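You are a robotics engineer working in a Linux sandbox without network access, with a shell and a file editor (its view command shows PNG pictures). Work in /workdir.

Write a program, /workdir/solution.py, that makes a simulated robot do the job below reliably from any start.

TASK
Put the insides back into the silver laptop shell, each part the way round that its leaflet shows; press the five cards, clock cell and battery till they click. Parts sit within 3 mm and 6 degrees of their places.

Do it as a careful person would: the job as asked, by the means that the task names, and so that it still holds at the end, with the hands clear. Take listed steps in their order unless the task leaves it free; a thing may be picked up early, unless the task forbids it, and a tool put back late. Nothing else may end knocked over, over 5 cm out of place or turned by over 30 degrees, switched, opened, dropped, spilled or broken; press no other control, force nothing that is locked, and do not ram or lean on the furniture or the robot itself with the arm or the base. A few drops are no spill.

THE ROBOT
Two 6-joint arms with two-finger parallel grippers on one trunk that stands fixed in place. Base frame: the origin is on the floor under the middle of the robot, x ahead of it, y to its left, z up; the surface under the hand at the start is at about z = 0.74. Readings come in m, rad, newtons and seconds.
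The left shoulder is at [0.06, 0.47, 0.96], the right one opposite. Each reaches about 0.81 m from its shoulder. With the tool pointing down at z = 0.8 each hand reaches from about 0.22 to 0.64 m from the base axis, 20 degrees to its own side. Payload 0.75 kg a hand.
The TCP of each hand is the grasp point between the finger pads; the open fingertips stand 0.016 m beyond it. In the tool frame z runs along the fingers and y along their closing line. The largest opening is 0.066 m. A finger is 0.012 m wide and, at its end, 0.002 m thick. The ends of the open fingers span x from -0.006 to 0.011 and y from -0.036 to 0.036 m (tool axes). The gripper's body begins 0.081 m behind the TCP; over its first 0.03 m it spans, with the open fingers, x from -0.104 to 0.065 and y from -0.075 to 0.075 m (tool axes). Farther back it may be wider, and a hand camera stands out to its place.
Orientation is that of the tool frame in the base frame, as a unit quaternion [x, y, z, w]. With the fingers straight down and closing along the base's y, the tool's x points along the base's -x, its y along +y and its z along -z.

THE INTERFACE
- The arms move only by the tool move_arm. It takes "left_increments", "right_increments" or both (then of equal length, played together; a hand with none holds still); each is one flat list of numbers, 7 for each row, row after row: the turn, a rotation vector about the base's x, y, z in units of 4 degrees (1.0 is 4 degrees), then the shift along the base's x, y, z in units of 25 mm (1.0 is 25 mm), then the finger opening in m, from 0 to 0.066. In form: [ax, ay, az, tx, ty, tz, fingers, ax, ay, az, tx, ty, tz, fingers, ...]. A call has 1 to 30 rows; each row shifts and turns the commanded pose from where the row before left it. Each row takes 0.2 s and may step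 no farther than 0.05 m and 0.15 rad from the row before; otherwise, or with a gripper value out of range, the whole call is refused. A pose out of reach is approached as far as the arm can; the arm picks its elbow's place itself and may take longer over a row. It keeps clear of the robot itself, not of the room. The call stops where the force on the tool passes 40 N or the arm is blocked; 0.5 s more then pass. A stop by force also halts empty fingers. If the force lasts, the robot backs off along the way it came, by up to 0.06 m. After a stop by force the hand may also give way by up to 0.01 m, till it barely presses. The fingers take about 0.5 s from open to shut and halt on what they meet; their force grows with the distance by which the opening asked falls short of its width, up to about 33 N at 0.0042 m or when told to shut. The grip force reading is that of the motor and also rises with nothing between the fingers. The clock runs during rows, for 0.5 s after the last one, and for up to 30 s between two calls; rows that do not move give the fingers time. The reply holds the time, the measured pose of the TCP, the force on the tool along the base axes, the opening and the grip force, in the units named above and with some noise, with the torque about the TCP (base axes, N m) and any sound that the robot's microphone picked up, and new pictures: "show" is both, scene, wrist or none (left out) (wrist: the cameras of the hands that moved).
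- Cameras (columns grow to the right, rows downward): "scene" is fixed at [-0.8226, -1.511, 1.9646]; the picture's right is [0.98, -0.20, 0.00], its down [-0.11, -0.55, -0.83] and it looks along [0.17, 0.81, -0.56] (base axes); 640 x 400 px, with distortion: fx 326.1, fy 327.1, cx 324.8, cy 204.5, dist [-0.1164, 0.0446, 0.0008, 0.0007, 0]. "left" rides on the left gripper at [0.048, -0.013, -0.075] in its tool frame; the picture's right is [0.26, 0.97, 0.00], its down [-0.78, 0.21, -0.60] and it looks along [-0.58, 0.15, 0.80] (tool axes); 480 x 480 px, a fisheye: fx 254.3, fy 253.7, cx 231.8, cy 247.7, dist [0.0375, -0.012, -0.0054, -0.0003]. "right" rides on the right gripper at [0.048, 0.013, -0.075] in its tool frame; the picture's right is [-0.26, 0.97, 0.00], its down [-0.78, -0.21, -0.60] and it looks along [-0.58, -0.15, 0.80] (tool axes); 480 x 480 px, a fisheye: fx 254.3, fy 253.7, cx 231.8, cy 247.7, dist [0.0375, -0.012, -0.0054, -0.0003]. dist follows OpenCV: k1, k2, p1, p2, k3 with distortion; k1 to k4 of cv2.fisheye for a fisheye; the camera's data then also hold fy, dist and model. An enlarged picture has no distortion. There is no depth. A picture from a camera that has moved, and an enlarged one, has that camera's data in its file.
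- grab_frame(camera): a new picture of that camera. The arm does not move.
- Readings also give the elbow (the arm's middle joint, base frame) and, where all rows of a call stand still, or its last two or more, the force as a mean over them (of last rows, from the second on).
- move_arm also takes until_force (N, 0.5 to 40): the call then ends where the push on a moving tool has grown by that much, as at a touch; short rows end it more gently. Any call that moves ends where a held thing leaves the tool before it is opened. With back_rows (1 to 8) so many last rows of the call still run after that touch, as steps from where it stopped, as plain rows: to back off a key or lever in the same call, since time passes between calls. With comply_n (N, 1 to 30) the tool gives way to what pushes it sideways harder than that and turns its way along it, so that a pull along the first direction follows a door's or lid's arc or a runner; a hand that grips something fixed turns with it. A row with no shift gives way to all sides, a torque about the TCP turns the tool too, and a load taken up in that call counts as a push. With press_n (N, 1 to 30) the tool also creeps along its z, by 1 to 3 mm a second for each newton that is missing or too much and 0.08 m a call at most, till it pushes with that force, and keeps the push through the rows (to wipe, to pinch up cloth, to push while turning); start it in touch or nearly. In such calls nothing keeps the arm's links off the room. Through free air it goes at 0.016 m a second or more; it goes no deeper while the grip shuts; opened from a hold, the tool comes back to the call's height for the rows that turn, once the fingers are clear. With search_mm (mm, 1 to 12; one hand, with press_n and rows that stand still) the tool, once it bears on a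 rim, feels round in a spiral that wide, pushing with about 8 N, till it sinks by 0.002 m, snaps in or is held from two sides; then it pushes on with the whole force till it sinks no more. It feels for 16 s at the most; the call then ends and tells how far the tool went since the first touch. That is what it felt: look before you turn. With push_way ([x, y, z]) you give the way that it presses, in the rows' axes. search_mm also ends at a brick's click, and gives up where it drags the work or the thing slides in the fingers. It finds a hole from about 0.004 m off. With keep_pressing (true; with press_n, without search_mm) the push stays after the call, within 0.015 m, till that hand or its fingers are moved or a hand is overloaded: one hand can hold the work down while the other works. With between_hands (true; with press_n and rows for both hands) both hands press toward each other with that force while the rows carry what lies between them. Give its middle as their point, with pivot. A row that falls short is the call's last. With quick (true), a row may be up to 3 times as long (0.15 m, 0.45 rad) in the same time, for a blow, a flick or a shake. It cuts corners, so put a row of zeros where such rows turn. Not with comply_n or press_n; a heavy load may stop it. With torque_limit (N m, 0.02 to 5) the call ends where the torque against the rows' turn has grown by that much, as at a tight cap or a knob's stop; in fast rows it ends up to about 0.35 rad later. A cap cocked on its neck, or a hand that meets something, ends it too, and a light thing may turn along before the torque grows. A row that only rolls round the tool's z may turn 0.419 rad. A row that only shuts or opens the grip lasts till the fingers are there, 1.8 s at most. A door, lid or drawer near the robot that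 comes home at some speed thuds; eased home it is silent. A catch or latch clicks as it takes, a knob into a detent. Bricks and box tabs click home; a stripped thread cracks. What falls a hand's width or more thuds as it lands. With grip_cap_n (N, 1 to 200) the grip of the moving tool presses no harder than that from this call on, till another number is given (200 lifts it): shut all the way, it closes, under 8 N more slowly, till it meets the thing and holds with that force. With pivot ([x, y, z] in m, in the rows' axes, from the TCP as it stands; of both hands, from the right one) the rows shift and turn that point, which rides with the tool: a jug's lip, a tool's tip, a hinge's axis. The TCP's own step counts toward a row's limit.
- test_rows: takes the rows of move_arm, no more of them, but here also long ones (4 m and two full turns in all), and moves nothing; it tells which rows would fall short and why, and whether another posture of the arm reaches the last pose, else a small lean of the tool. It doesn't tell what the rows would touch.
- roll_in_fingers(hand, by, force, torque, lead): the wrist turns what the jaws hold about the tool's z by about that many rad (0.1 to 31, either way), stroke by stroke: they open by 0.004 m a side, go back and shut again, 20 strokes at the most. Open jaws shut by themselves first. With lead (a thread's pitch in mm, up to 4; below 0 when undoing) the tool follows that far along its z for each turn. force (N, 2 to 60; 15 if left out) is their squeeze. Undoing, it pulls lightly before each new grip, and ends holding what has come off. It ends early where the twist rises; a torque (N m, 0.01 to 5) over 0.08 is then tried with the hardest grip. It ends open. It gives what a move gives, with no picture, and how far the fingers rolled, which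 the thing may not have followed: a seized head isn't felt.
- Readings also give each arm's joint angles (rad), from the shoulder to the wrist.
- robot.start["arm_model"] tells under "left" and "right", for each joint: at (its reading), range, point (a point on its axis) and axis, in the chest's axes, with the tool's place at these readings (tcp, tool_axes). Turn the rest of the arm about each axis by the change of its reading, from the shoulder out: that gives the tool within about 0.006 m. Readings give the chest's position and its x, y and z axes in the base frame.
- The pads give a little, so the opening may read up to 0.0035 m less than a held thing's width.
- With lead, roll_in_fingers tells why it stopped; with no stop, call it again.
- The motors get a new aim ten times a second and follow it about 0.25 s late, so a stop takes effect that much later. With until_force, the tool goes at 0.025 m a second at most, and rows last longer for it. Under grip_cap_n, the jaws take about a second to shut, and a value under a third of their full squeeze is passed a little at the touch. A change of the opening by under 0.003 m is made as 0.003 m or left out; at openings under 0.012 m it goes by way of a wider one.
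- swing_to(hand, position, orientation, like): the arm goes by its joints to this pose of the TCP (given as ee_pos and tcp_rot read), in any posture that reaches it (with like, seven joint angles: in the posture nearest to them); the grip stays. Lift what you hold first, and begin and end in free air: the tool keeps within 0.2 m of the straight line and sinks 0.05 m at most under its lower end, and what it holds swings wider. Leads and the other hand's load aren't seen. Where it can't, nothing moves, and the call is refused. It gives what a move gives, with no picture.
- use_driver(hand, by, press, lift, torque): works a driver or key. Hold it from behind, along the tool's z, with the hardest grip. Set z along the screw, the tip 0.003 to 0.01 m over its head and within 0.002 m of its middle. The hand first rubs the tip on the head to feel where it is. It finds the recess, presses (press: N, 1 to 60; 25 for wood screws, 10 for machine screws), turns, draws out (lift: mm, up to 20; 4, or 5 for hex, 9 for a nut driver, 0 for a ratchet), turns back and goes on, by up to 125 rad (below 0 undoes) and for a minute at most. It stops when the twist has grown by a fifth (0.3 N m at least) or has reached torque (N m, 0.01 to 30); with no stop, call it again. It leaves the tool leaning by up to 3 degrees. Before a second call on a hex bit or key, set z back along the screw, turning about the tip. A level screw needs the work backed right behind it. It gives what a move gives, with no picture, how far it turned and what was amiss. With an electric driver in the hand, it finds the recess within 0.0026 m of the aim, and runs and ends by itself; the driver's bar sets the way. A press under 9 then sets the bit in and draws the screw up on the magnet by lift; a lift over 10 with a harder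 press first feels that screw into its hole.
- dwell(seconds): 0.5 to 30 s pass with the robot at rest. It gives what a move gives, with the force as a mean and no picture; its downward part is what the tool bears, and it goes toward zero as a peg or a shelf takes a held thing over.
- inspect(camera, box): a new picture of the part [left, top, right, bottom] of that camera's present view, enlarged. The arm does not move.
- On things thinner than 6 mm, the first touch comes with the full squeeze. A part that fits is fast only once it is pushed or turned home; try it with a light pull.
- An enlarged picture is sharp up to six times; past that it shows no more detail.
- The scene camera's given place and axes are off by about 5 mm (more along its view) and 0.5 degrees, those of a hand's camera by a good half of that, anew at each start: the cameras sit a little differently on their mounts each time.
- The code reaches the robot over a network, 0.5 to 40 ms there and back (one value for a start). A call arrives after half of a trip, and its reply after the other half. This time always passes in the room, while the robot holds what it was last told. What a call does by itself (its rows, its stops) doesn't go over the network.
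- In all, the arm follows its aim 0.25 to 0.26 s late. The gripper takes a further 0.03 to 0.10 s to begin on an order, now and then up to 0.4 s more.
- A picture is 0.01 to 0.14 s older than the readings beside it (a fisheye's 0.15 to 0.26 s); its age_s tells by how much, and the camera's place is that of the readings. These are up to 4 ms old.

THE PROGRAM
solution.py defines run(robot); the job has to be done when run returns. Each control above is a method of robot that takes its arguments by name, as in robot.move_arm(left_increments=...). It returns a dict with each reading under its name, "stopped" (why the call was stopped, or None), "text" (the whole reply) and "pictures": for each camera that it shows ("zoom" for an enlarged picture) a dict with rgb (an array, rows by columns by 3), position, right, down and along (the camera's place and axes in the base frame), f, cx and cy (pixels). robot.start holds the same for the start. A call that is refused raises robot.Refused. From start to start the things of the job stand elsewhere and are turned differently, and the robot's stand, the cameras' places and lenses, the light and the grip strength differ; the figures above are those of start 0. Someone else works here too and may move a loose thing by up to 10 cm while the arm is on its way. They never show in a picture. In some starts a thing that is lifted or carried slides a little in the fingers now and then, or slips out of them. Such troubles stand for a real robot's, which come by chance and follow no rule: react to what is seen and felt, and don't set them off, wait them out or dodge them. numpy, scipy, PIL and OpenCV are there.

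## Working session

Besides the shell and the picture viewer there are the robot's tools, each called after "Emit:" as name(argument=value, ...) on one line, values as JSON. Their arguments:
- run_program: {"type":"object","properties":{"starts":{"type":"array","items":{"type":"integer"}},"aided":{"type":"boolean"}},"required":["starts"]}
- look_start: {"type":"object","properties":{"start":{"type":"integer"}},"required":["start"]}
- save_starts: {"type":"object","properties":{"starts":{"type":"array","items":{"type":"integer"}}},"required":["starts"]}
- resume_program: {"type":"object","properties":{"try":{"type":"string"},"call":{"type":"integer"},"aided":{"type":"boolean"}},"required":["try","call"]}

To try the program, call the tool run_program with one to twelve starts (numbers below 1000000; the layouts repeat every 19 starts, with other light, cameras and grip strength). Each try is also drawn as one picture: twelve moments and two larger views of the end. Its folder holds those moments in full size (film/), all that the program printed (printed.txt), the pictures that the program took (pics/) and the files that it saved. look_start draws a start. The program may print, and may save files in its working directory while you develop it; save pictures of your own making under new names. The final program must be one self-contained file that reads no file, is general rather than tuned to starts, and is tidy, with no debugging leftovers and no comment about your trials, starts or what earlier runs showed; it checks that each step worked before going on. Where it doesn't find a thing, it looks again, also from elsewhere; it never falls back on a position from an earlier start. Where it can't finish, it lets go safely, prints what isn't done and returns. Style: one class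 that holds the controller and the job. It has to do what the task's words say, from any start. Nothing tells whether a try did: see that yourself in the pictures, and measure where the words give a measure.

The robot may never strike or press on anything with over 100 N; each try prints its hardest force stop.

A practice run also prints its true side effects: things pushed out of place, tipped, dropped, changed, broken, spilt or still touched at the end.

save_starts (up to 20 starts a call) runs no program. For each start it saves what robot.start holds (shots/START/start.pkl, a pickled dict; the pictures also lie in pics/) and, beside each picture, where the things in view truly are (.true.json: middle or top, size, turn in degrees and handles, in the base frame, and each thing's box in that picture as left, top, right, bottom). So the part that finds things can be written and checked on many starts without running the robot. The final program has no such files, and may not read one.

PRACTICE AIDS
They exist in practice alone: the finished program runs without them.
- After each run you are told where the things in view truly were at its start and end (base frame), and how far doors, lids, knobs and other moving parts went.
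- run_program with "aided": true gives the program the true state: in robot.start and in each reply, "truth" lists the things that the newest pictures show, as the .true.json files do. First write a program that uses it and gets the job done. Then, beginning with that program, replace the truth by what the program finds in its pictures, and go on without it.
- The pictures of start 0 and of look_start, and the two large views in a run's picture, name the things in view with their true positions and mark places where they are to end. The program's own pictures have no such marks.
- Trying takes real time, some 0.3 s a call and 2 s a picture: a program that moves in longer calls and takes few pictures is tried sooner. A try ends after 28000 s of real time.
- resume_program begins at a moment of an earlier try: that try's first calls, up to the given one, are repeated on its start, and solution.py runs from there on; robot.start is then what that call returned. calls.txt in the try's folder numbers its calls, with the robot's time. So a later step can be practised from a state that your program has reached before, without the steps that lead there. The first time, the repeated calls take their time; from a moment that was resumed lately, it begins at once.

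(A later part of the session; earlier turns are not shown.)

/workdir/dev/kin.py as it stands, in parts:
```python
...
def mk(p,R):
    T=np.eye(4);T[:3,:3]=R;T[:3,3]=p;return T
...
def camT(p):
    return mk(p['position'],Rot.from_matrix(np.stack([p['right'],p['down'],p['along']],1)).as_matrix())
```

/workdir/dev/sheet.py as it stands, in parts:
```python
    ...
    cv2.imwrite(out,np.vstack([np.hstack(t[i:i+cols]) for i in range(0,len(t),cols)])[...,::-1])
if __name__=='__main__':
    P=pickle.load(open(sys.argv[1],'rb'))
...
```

View /tmp/a.png

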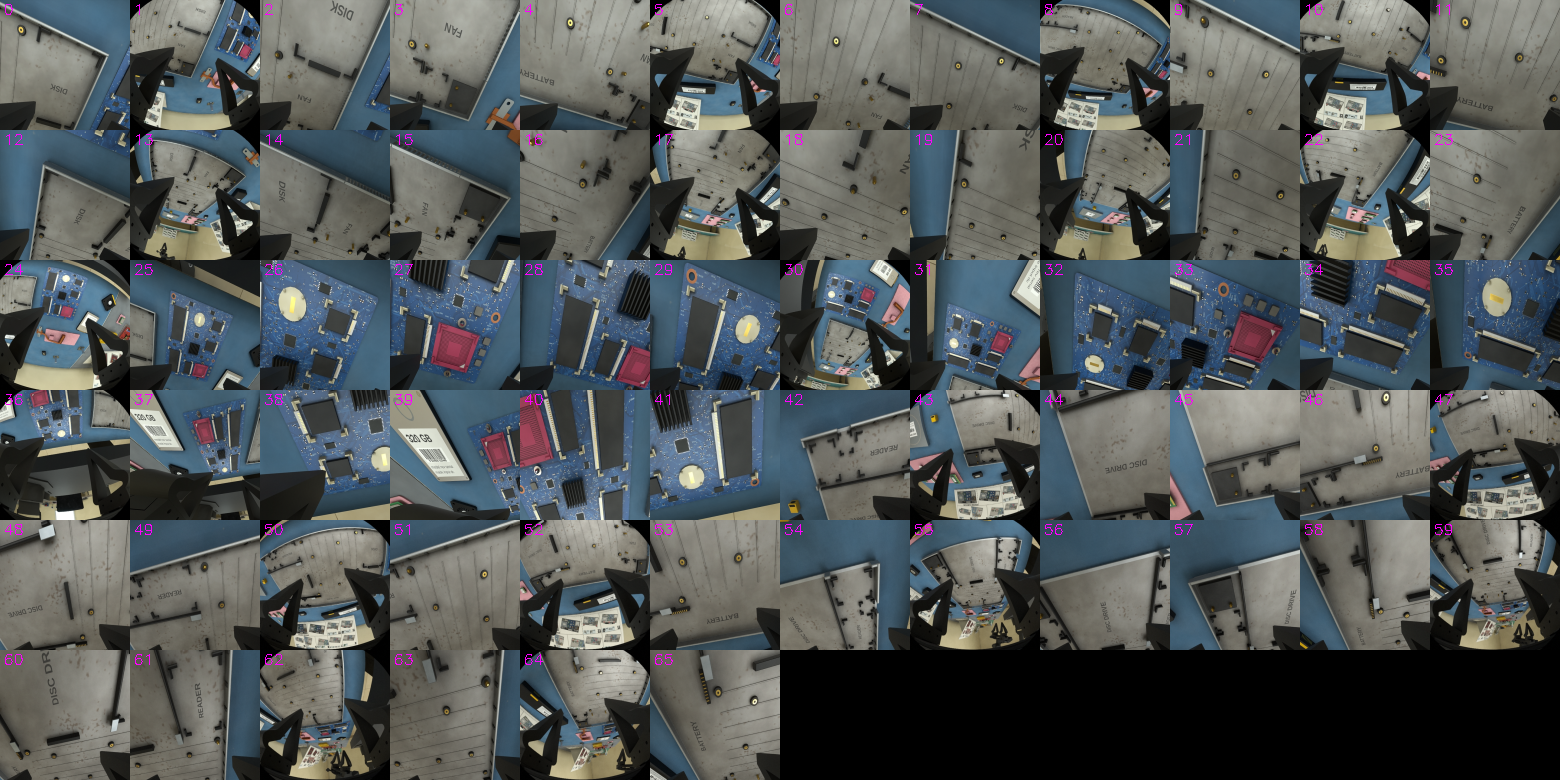

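```bash
cd /workdir; cat > dev/ba.py <<'EOF'
import sys;sys.path.insert(0,'dev')
from kin import *
import cv2, scipy.sparse as sp, scipy.sparse.linalg as spl
def pj(p,c):
    if p.get('model')=='fisheye':
        r=np.hypot(c[...,0],c[...,1])+1e-12;th=np.arctan2(r,c[...,2]);k=p['dist']
        td=th*(1+k[0]*th**2+k[1]*th**4+k[2]*th**6+k[3]*th**8)
        return np.stack([p['cx']+p['f']*td*c[...,0]/r,p['cy']+p['fy']*td*c[...,1]/r],-1)
    z=np.maximum(c[...,2],1e-4)
    return np.stack([p['cx']+p['f']*c[...,0]/z,p['cy']+p['f']*c[...,1]/z],-1)
def w2c(C,X): return (X-C[:3,3])@C[:3,:3]
def ortho(p,C,xs,ys,z,F=np.eye(4),interp=cv2.INTER_CUBIC):
    X=np.stack(np.broadcast_arrays(xs[None,:],ys[:,None],z),-1)@F[:3,:3].T+F[:3,3]
    c=w2c(C,X);uv=pj(p,c).astype(np.float32)
    h,w=p['rgb'].shape[:2]
    ok=(uv[...,0]>1)&(uv[...,0]<w-2)&(uv[...,1]>1)&(uv[...,1]<h-2)&(c[...,2]>0.01)
    return cv2.remap(p['rgb'],uv[...,0],uv[...,1],interp),ok,X,c
def tracks(views,z=0.744,res=.0003,rad=.03):
    sift=cv2.SIFT_create(contrastThreshold=0.008,edgeThreshold=6,nfeatures=2500);Fs=[]
    for p in views:
        C=camT(p);fe=p.get('model')=='fisheye'
        if fe: d=np.array([0,-.45,1.])
        else: d=np.array([(240-p['cx'])/p['f'],(240-p['cy'])/p['f'],1])
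        d=C[:3,:3]@d;c=C[:3,3]+d*(z-C[2,3])/d[2];n=400
        xs=c[0]+np.arange(-n,n)*res;ys=c[1]-np.arange(-n,n)*res
        im,ok,X,cc=ortho(p,C,xs,ys,z)
        g=cv2.cvtColor(im,cv2.COLOR_RGB2GRAY);g=np.clip(g*(110/np.median(g[ok])),0,255).astype(np.uint8)
        if fe: ok&=cc[...,1]<-0.08*cc[...,2]
        ok=cv2.erode(ok.astype(np.uint8),np.ones((9,9)))
        kp=sift.detect(g,ok);kp=list({(round(k.pt[0],1),round(k.pt[1],1)):k for k in kp if k.size<14}.values())
        for k in kp:k.angle=0
        kp,de=sift.compute(g,kp)
        xy=np.array([k.pt for k in kp])-0.25;W=np.c_[xs[0]+xy[:,0]*res,ys[0]-xy[:,1]*res,np.full(len(xy),z)]
        Fs.append((W,pj(p,w2c(C,W)),de))
    par={}
    def find(a):
        while par.setdefault(a,a)!=a: a=par[a]
        return a
    for i in range(len(views)):
        for j in range(i):
            Wi,_,di=Fs[i];Wj,_,dj=Fs[j]
            if np.linalg.norm(Wi.mean(0)-Wj.mean(0))>.16: continue
            D=(di**2).sum(1)[:,None]+(dj**2).sum(1)-2*di@dj.T
            D[((Wi[:,None,0]-Wj[:,0])**2+(Wi[:,None,1]-Wj[:,1])**2)>rad**2]=1e9
            o=np.argpartition(D,1,axis=1)[:,:2];a=np.arange(len(D));g=(D[a,o[:,0]]<.6*D[a,o[:,1]])&(D.argmin(0)[o[:,0]]==a)&(D[a,o[:,0]]<9e4)
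            if g.sum()<12: continue
            a=a[g];b=o[g,0]
            _,m=cv2.findHomography(Wi[a,:2]*1e3,Wj[b,:2]*1e3,cv2.RANSAC,1.0)
            if m is None or m.sum()<12: continue
            for u,v in zip(a[m[:,0]>0],b[m[:,0]>0]): par[find((i,u))]=find((j,v))
    T={}
    for k in list(par): T.setdefault(find(k),[]).append(k)
    T=[t for t in T.values() if len({a for a,b in t})==len(t)]
    obs=np.array([(a,n,*Fs[a][1][b]) for n,t in enumerate(T) for a,b in t])
    X=np.array([np.mean([Fs[a][0][b] for a,b in t],0) for t in T])
    return obs,X
def bundle(views,obs,X,iters=25):
    C0=[camT(p) for p in views];Cs=[c.copy() for c in C0];n=len(views);X=X.copy();vi=obs[:,0].astype(int);pi=obs[:,1].astype(int)
    for it in range(iters):
        r=np.zeros((len(obs),2));Jp=np.zeros((len(obs),2,3));Jc=np.zeros((len(obs),2,6))
        for i,p in enumerate(views):
            m=vi==i;P=X[pi[m]];u=pj(p,w2c(Cs[i],P));r[m]=obs[m,2:]-u
            D=np.stack([(pj(p,w2c(Cs[i],P+e*1e-6))-u)*1e6 for e in np.eye(3)],-1);Jp[m]=D
            Jc[m]=np.concatenate([-D,-np.cross((P-Cs[i][:3,3])[:,None],D)],-1)
        s=max(.6,20*.6**it);e=np.linalg.norm(r,axis=1);w=1/np.sqrt(1+(e/s)**2)/.4
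        N=len(obs);rows=np.arange(2*N).reshape(N,2,1)
        A=sp.coo_matrix(((np.concatenate([Jc,Jp],-1)*w[:,None,None]).ravel(),(np.broadcast_to(rows,(N,2,9)).ravel(),np.broadcast_to(np.c_[vi[:,None]*6+np.arange(6),n*6+pi[:,None]*3+np.arange(3)][:,None],(N,2,9)).ravel()))).tocsr()
        pw=np.r_[np.tile([1/.008]*3+[1/.06]*3,n),np.tile([1e-3,1e-3,1/.02],len(X))]**2
        pr=np.r_[np.concatenate([np.r_[a[:3,3]-b[:3,3],Rot.from_matrix(a[:3,:3]@b[:3,:3].T).as_rotvec()] for a,b in zip(C0,Cs)]),(np.c_[X[:,:2]*0,np.median(X[:,2])-X[:,2]]).ravel()]
        H=(A.T@A+sp.diags(pw+1e-3)).tocsc();g=A.T@(r*w[:,None]).ravel()+pw*pr
        k=n*6;V=H[k:,k:].tobsr((3,3));Vi=sp.bsr_matrix((np.linalg.inv(V.data),V.indices,V.indptr),shape=V.shape).tocsr();Wm=H[:k,k:].tocsr()
        dc=np.linalg.solve((H[:k,:k]-Wm@Vi@Wm.T).toarray(),g[:k]-Wm@(Vi@g[k:]));dx=Vi@(g[k:]-Wm.T@dc)
        X+=dx.reshape(-1,3)
        for i in range(n): Cs[i][:3,3]+=dc[6*i:6*i+3];Cs[i][:3,:3]=Rot.from_rotvec(dc[6*i+3:6*i+6]).as_matrix()@Cs[i][:3,:3]
    print('median err',np.median(e),'obs',np.bincount(vi[e<1],minlength=n))
    return Cs,X,e
if __name__=='__main__':
    am,tr,out=pickle.load(open(sys.argv[1],'rb'))
    views=[o[2] for o in out]
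    obs,X=tracks(views);print(len(X),len(obs))
    Cs,X,e=bundle(views,obs,X)
    pickle.dump((Cs,X,obs,e),open(sys.argv[1].replace('P.pkl','BA.pkl'),'wb'))
EOF
time python3 dev/ba.py runs/013_start3/P.pkl
```

```text
6121 23774
median err 0.1703495999341225 obs [221 347 303 207 314 387 281 168 285 262 392 223 160 260 311 267 332 353
 296 135 300 273 354 278 574 993 400 352 278 385 572 977 424 278 263 346
 699 911 246 704 462 310 308 292 217  69 194 455 382 392 299 295 420 221
 310 231 294  94 187 436 364 330 313 243 303 262]
real	0m19.401s
user	0m27.099s
sys	0m1.275s
```

```bash
cd /workdir; cat > /tmp/t.py <<'EOF'
import sys;sys.path.insert(0,'dev')
from ba import *
np.set_printoptions(precision=4,suppress=True,linewidth=200)
am,tr,out=pickle.load(open('runs/013_start3/P.pkl','rb'));Cs,X,obs,e=pickle.load(open('runs/013_start3/BA.pkl','rb'))
cnt=np.bincount(obs[e<.6,1].astype(int),minlength=len(X))
def plane(m):
    P=X[m];w=np.ones(len(P))
    for i in range(30):
        A=np.c_[P[:,:2],np.ones(len(P))];c=np.linalg.lstsq(A*w[:,None],P[:,2]*w,rcond=None)[0];r=P[:,2]-A@c;w=1/np.sqrt(1+(r/.0002)**2)
    print(c,len(P),np.median(abs(r)));return c
c=plane((cnt>=4)&(abs(X[:,0]-.363)<.11)&(abs(X[:,1])<.17))
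c2=plane((cnt>=4)&(abs(X[:,0]-.299)<.08)&(abs(X[:,1]-.289)<.06))
n=np.array([-c[0],-c[1],1]);n/=np.linalg.norm(n)
def frame(cx,cy,yaw,z):
    x=np.array([np.cos(np.radians(yaw)),np.sin(np.radians(yaw)),0]);x-=n*(x@n);x/=np.linalg.norm(x)
    return mk([cx,cy,c@[cx,cy,1]+z],np.stack([x,np.cross(n,x),n],1))
F=frame(.363,.001,-93,0)
print('board floor rel',(c2-c)@[.299,.289,1])
pickle.dump((F,frame(.299,.289,-90,0)),open('/tmp/F.pkl','wb'))
EOF
python3 /tmp/t.py
cat > dev/sweep.py <<'EOF'
import sys;sys.path.insert(0,'dev')
from ba import *
def sweep(views,Cs,F,xs,ys,zs,win=5,use=None):
    keep=[]
    for p,C in zip(views,Cs):
        im,ok,_,c=ortho(p,C,xs[::8],ys[::8],0.,F)
        if ok.mean()>.02: keep.append((p,C))
    best=np.full((len(ys),len(xs)),1e9,np.float32);H=np.zeros_like(best);I=np.zeros(best.shape+(3,),np.float32)
    gains=[1]*len(keep)
    def stack(z):
        S=[]
        for (p,C),g in zip(keep,gains):
            im,ok,_,c=ortho(p,C,xs,ys,z,F,cv2.INTER_LINEAR);ok&=c[...,1]<-0.14*c[...,2]
            S.append(np.where(ok[...,None],im.astype(np.float32)*g,np.nan))
        return np.array(S,np.float32)
    import warnings;warnings.simplefilter('ignore')
    for k in range(2):
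        S=stack(0.);M=np.nanmedian(S[:,::3,::3],0);gains=[g*np.nan_to_num(np.nanmedian(M/(s[::3,::3]+.5),(0,1)),nan=1) for g,s in zip(gains,S)]
    for z in zs:
        S=stack(z);M=np.nanmean(S,0);D=np.minimum(np.abs(S-M).mean(-1),35);n=np.isfinite(D).sum(0)
        cost=cv2.blur(np.nan_to_num(np.nansum(D,0)/np.maximum(n-1,.01)+(n<2)*99,nan=99).astype(np.float32),(win,win))+(z!=0)*.7
        m=cost<best;best[m]=cost[m];H[m]=z;I[m]=np.nan_to_num(M[m])
    return np.clip(I,0,255).astype(np.uint8),H
def grid(im,xs,ys,step=10):
    im=np.ascontiguousarray(im);o=im.copy()
    for v in range(int(np.ceil(xs[0]*1e3/step))*step,int(xs[-1]*1e3)+1,step):
        u=int(round((v*1e-3-xs[0])/(xs[1]-xs[0])));cv2.line(o,(u,0),(u,len(ys)),(255,255,0));cv2.putText(im,str(v),(u-10,10),0,.35,(255,0,255));cv2.putText(o,str(v),(u-10,10),0,.35,(255,0,255))
    for v in range(int(np.ceil(ys[-1]*1e3/step))*step,int(ys[0]*1e3)+1,step):
        u=int(round((v*1e-3-ys[0])/(ys[1]-ys[0])));cv2.line(o,(0,u),(len(xs),u),(255,255,0));cv2.putText(im,str(v),(0,u+4),0,.35,(255,0,255));cv2.putText(o,str(v),(0,u+4),0,.35,(255,0,255))
    return cv2.addWeighted(im,.8,o,.2,0)
def mosaic(views,Cs,F,xs,ys,z,fish=False):
    S=np.zeros((len(ys),len(xs),3));Wt=np.zeros((len(ys),len(xs)))+1e-30
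    for p,C in zip(views,Cs):
        if (p.get('model')=='fisheye')!=fish: continue
        if not ortho(p,C,xs[::8],ys[::8],z,F)[1].any(): continue
        im,ok,X,c=ortho(p,C,xs,ys,z,F);ok&=c[...,1]<-0.14*c[...,2]
        d=C[:3,3]-X;w=ok*(d@F[:3,2]/np.linalg.norm(d,axis=-1))**60
        S+=im*w[...,None];Wt+=w
    return np.clip(S/Wt[...,None],0,255).astype(np.uint8)
EOF
cat > /tmp/t.py <<'EOF'
import sys;sys.path.insert(0,'dev')
from sweep import *
am,tr,out=pickle.load(open('runs/013_start3/P.pkl','rb'));Cs,X,obs,e=pickle.load(open('runs/013_start3/BA.pkl','rb'))
F,Fb=pickle.load(open('/tmp/F.pkl','rb'));V=[o[2] for o in out]
xs=np.arange(-.2,.2,.00027);ys=np.arange(.135,-.135,-.00027)
cv2.imwrite('/tmp/a.png',grid(mosaic(V,Cs,F,xs,ys,.0168),xs,ys)[...,::-1])
EOF
python3 /tmp/t.py
```

```text
[0.0053 0.0027 0.7387] 1049 7.060359076338507e-05
[0.0026 0.0069 0.7363] 497 0.00020517728268698576
board floor rel -0.0019341441463374253
```

View /tmp/a.png

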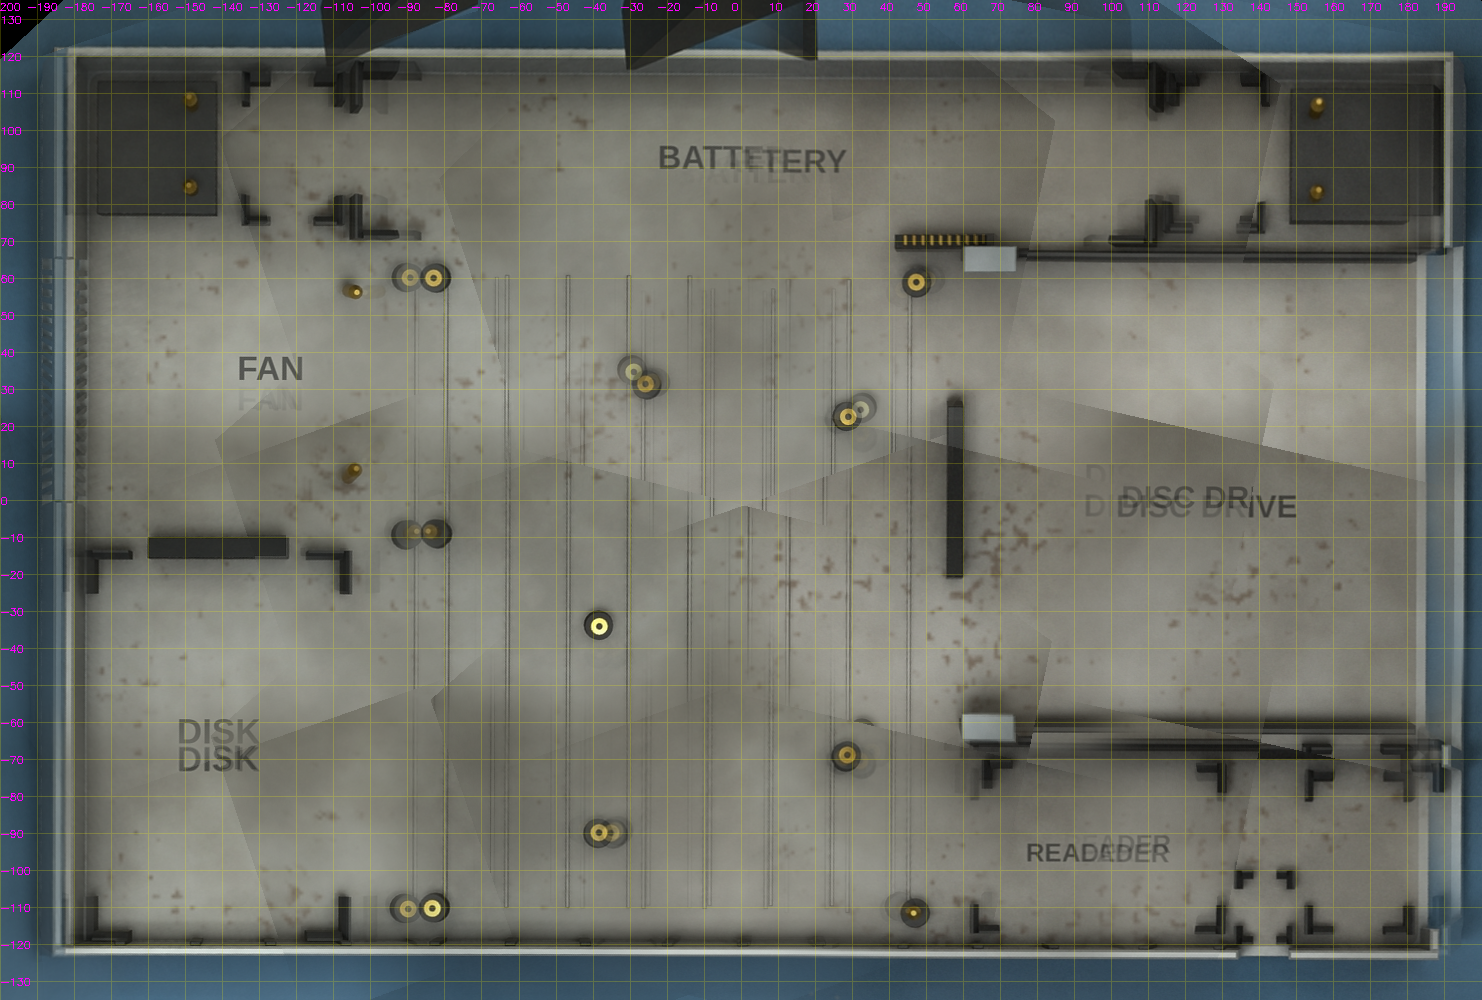

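```bash
cd /workdir; cat > /tmp/t.py <<'EOF'
import sys;sys.path.insert(0,'dev')
from sweep import *
from multiprocessing import Pool
am,tr,out=pickle.load(open('runs/013_start3/P.pkl','rb'));Cs,X,obs,e=pickle.load(open('runs/013_start3/BA.pkl','rb'))
F,Fb=pickle.load(open('/tmp/F.pkl','rb'))
I=[i for i,o in enumerate(out) if o[0]=='shell'];V=[out[i][2] for i in I];C=[Cs[i] for i in I]
xs=np.arange(-.195,.195,.00025)[:1560];ys=np.arange(.13,-.13,-.00025)[:1040]
def f(a):
    i,j=a;return sweep(V,C,F,xs[j*260:j*260+260],ys[i*260:i*260+260],np.arange(-4,38)*.0005)
cv2.setNumThreads(1)
R=Pool(2).map(f,[(i,j) for i in range(4) for j in range(6)])
im=np.vstack([np.hstack([R[i*6+j][0] for j in range(6)]) for i in range(4)]);H=np.vstack([np.hstack([R[i*6+j][1] for j in range(6)]) for i in range(4)])
pickle.dump((im,H,xs,ys),open('/tmp/shell_sw.pkl','wb'))
cv2.imwrite('/tmp/a.png',grid(cv2.convertScaleAbs(im,alpha=1.5),xs,ys)[...,::-1])
cv2.imwrite('/tmp/b.png',cv2.applyColorMap(((H+.002)/.021*255).astype(np.uint8),cv2.COLORMAP_TURBO))
EOF
time OMP_NUM_THREADS=1 python3 /tmp/t.py
```

```text
real	0m33.230s
user	1m3.256s
sys	0m0.987s
```

View /tmp/a.png

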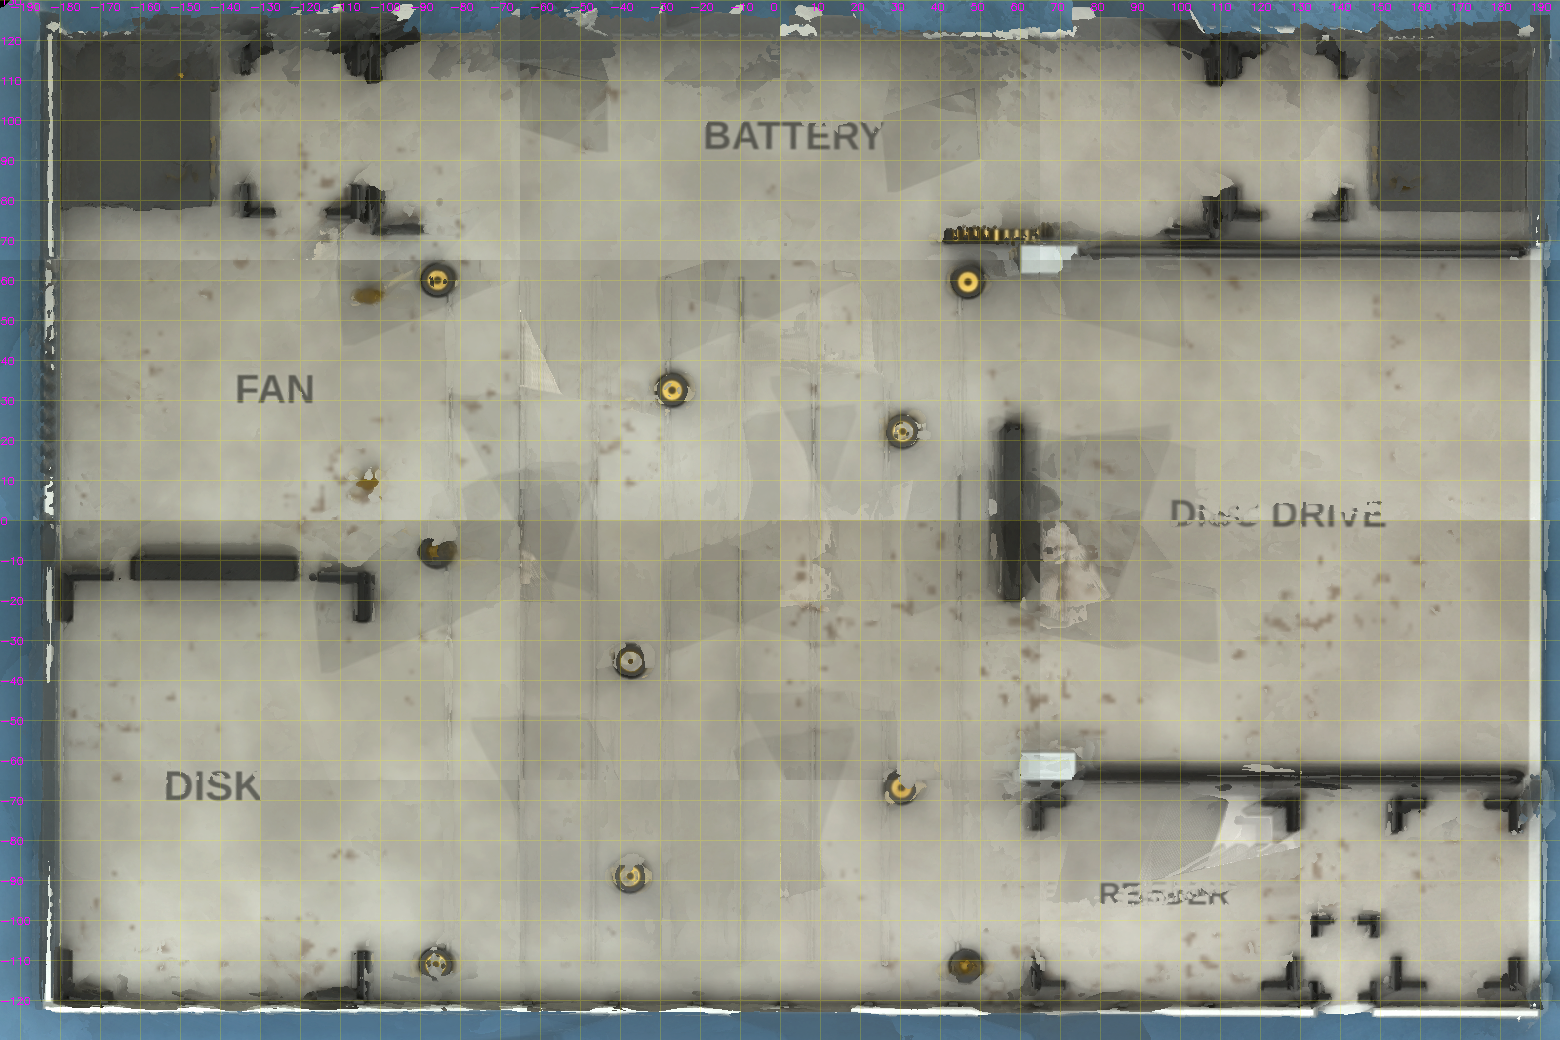

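View /tmp/b.png

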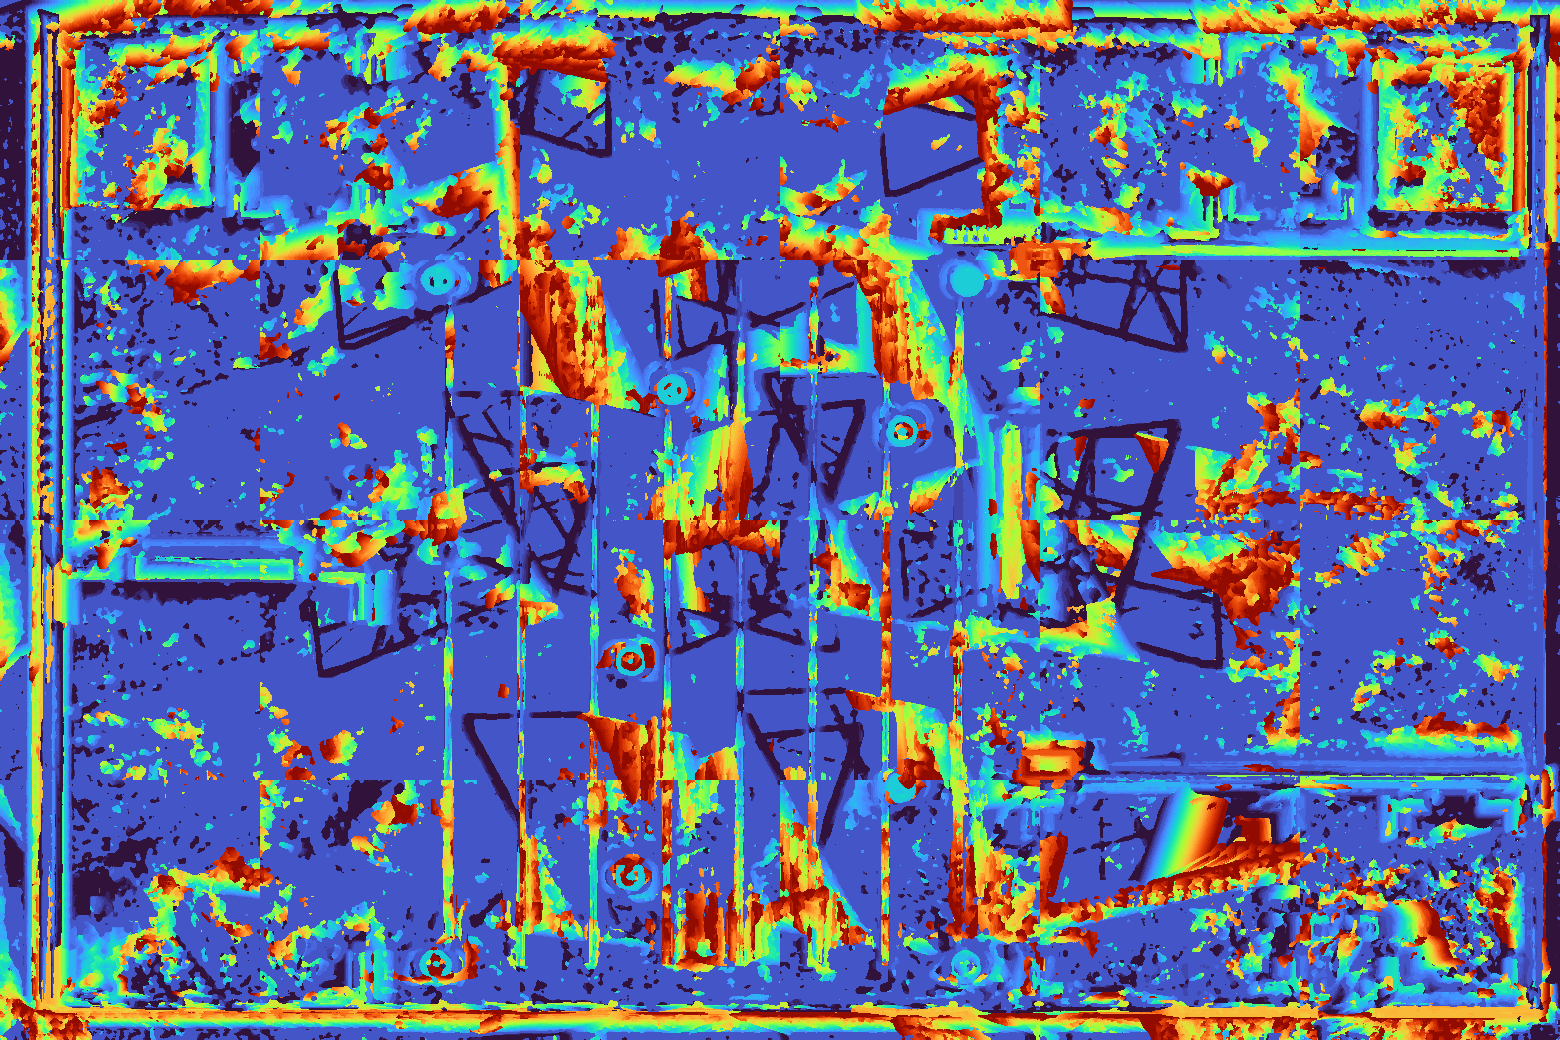

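```bash
cd /workdir; ls; ls dev runs shots | head -80; cat dev/lib0.py; cat dev/kin.py
```

```text
dev
pics
runs
shots
solution.py
start0
dev:
ba.py
e1.py
e2.py
e3.py
e4.py
e5.py
e6.py
e7.py
e8.py
e9.py
kin.py
leaf.png
lib0.py
plot.py
sheet.py
stitch.py
sweep.py

runs:
002_start1
003_start0
004_start0
005_start0
006_start0
007_start0
008_start0
009_start1
009_start2
009_start3
010_start3
011_start3
012_start3
013_start3

shots:
0
1
10
11
12
13
14
15
16
17
18
2
3
4
5
6
7
8
9
import numpy as np, cv2, time, pickle, os
from scipy.spatial.transform import Rotation as Rot
DOWN = np.diag([-1.,1.,-1.])
def Rz(a): return Rot.from_euler('z',a,degrees=True).as_matrix()
def Ry(a): return Rot.from_euler('y',a,degrees=True).as_matrix()
def Rx(a): return Rot.from_euler('x',a,degrees=True).as_matrix()
class X:
    def __init__(s, robot):
        s.r=robot; s.last=robot.start; s.gap={'left':0.066,'right':0.066}; s.n=0
    def pose(s,h): return np.array(s.last[h+'_ee_pos']), Rot.from_quat(s.last[h+'_tcp_rot']).as_matrix()
    def rel(s,h,dp,dr=np.zeros(3),gap=None,step=0.03,extra=0,**kw):
        if gap is not None: s.gap[h]=gap
        n=max(1,int(np.ceil(max(np.linalg.norm(dp)/step,np.linalg.norm(dr)/0.12))))
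        rows=[list(np.degrees(dr)/n/4)+list(np.array(dp)/n/0.025)+[s.gap[h]]]*n+[[0]*6+[s.gap[h]]]*extra
        for i in range(0,len(rows),30):
            s.last=s.r.move_arm(**{h+'_increments':[float(v) for r in rows[i:i+30] for v in r]},**kw)
        return s.last
    def go(s,h,p,R,it=1,**kw):
        for i in range(it):
            p0,R0=s.pose(h)
            s.rel(h,np.array(p)-p0,Rot.from_matrix(R@R0.T).as_rotvec(),**kw)
            p1,R1=s.pose(h)
            print('go',h,np.round(p,3),'err',np.round((p1-p)*1e3,1),np.round(np.degrees(Rot.from_matrix(R1@R.T).as_rotvec()),2),s.last['stopped'],s.last[h+'_ft_force'])
    def snap(s,h):
        return s.r.grab_frame(camera=h)['pictures'][h]
    def zoom(s,h,cx,cy,w):
        return s.r.inspect(camera=h,box=[int(cx-w/2),int(cy-w/2),int(cx+w/2),int(cy+w/2)])['pictures']['zoom']
def proj(p,X3):
    d=np.atleast_2d(X3)-p['position']
    c=np.stack([d@p['right'],d@p['down'],d@p['along']],-1)
    if p.get('model')=='fisheye':
        r=np.hypot(c[:,0],c[:,1]);th=np.arctan2(r,c[:,2]);k=p['dist']
        td=th*(1+k[0]*th**2+k[1]*th**4+k[2]*th**6+k[3]*th**8)
        return np.stack([p['cx']+p['f']*td*c[:,0]/r,p['cy']+p['fy']*td*c[:,1]/r],-1)
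    return np.stack([p['cx']+p['f']*c[:,0]/c[:,2],p['cy']+p['f']*c[:,1]/c[:,2]],-1)
def campose(x,h):
    p,R=x.pose(h); c=dict(x.r.start['pictures'][h])
    s=x.r.start; p0=np.array(s[h+'_ee_pos']);R0=Rot.from_quat(s[h+'_tcp_rot']).as_matrix()
    D=R@R0.T
    c['position']=p+D@(c['position']-p0)
    for k in('right','down','along'): c[k]=D@c[k]
    return c
def zoomat(x,h,P,size):
    c=campose(x,h); uv=proj(c,P)[0]; w=max(40,size/np.linalg.norm(np.array(P)-c['position'])*254)
    uv=np.clip(uv,w/2,480-w/2)
    return x.zoom(h,uv[0],uv[1],w)
import numpy as np, pickle
from scipy.spatial.transform import Rotation as Rot
J=[0,1,3,4,5,6]
class Kin:
    def __init__(s,m):
        s.at=np.array(m['at'])[J]; s.pt=np.array(m['point'])[J]+[0,0,.96]; s.ax=np.array(m['axis'])[J]
        s.ax/=np.linalg.norm(s.ax,axis=1)[:,None]
        s.T0=np.eye(4); s.T0[:3,:3]=Rot.from_matrix(np.array(m['tool_axes']).T).as_matrix(); s.T0[:3,3]=np.array(m['tcp'])+[0,0,.96]
    def fk(s,q,jac=False):
        T=np.eye(4);A=[];P=[]
        for i in range(6):
            A.append(T[:3,:3]@s.ax[i]);P.append(T[:3,:3]@s.pt[i]+T[:3,3])
            R=Rot.from_rotvec(s.ax[i]*(q[i]-s.at[i])).as_matrix()
            M=np.eye(4);M[:3,:3]=R;M[:3,3]=s.pt[i]-R@s.pt[i];T=T@M
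        T=T@s.T0
        if jac:
            A=np.array(A);P=np.array(P)
            return T,np.vstack([np.cross(A,T[:3,3]-P).T,A.T]),A,P
        return T
    def ik(s,T,q):
        q=np.array(q,float)
        for i in range(20):
            F,Jc,_,_=s.fk(q,True)
            e=np.r_[T[:3,3]-F[:3,3],Rot.from_matrix(T[:3,:3]@F[:3,:3].T).as_rotvec()]
            q+=np.linalg.solve(Jc.T@Jc+1e-8*np.eye(6),Jc.T@e)
            if np.abs(e).max()<1e-7:break
        return q
def mk(p,R):
    T=np.eye(4);T[:3,:3]=R;T[:3,3]=p;return T
def rd(r,h): return mk(r[h+'_ee_pos'],Rot.from_quat(r[h+'_tcp_rot']).as_matrix())
def camT(p):
    return mk(p['position'],Rot.from_matrix(np.stack([p['right'],p['down'],p['along']],1)).as_matrix())
```

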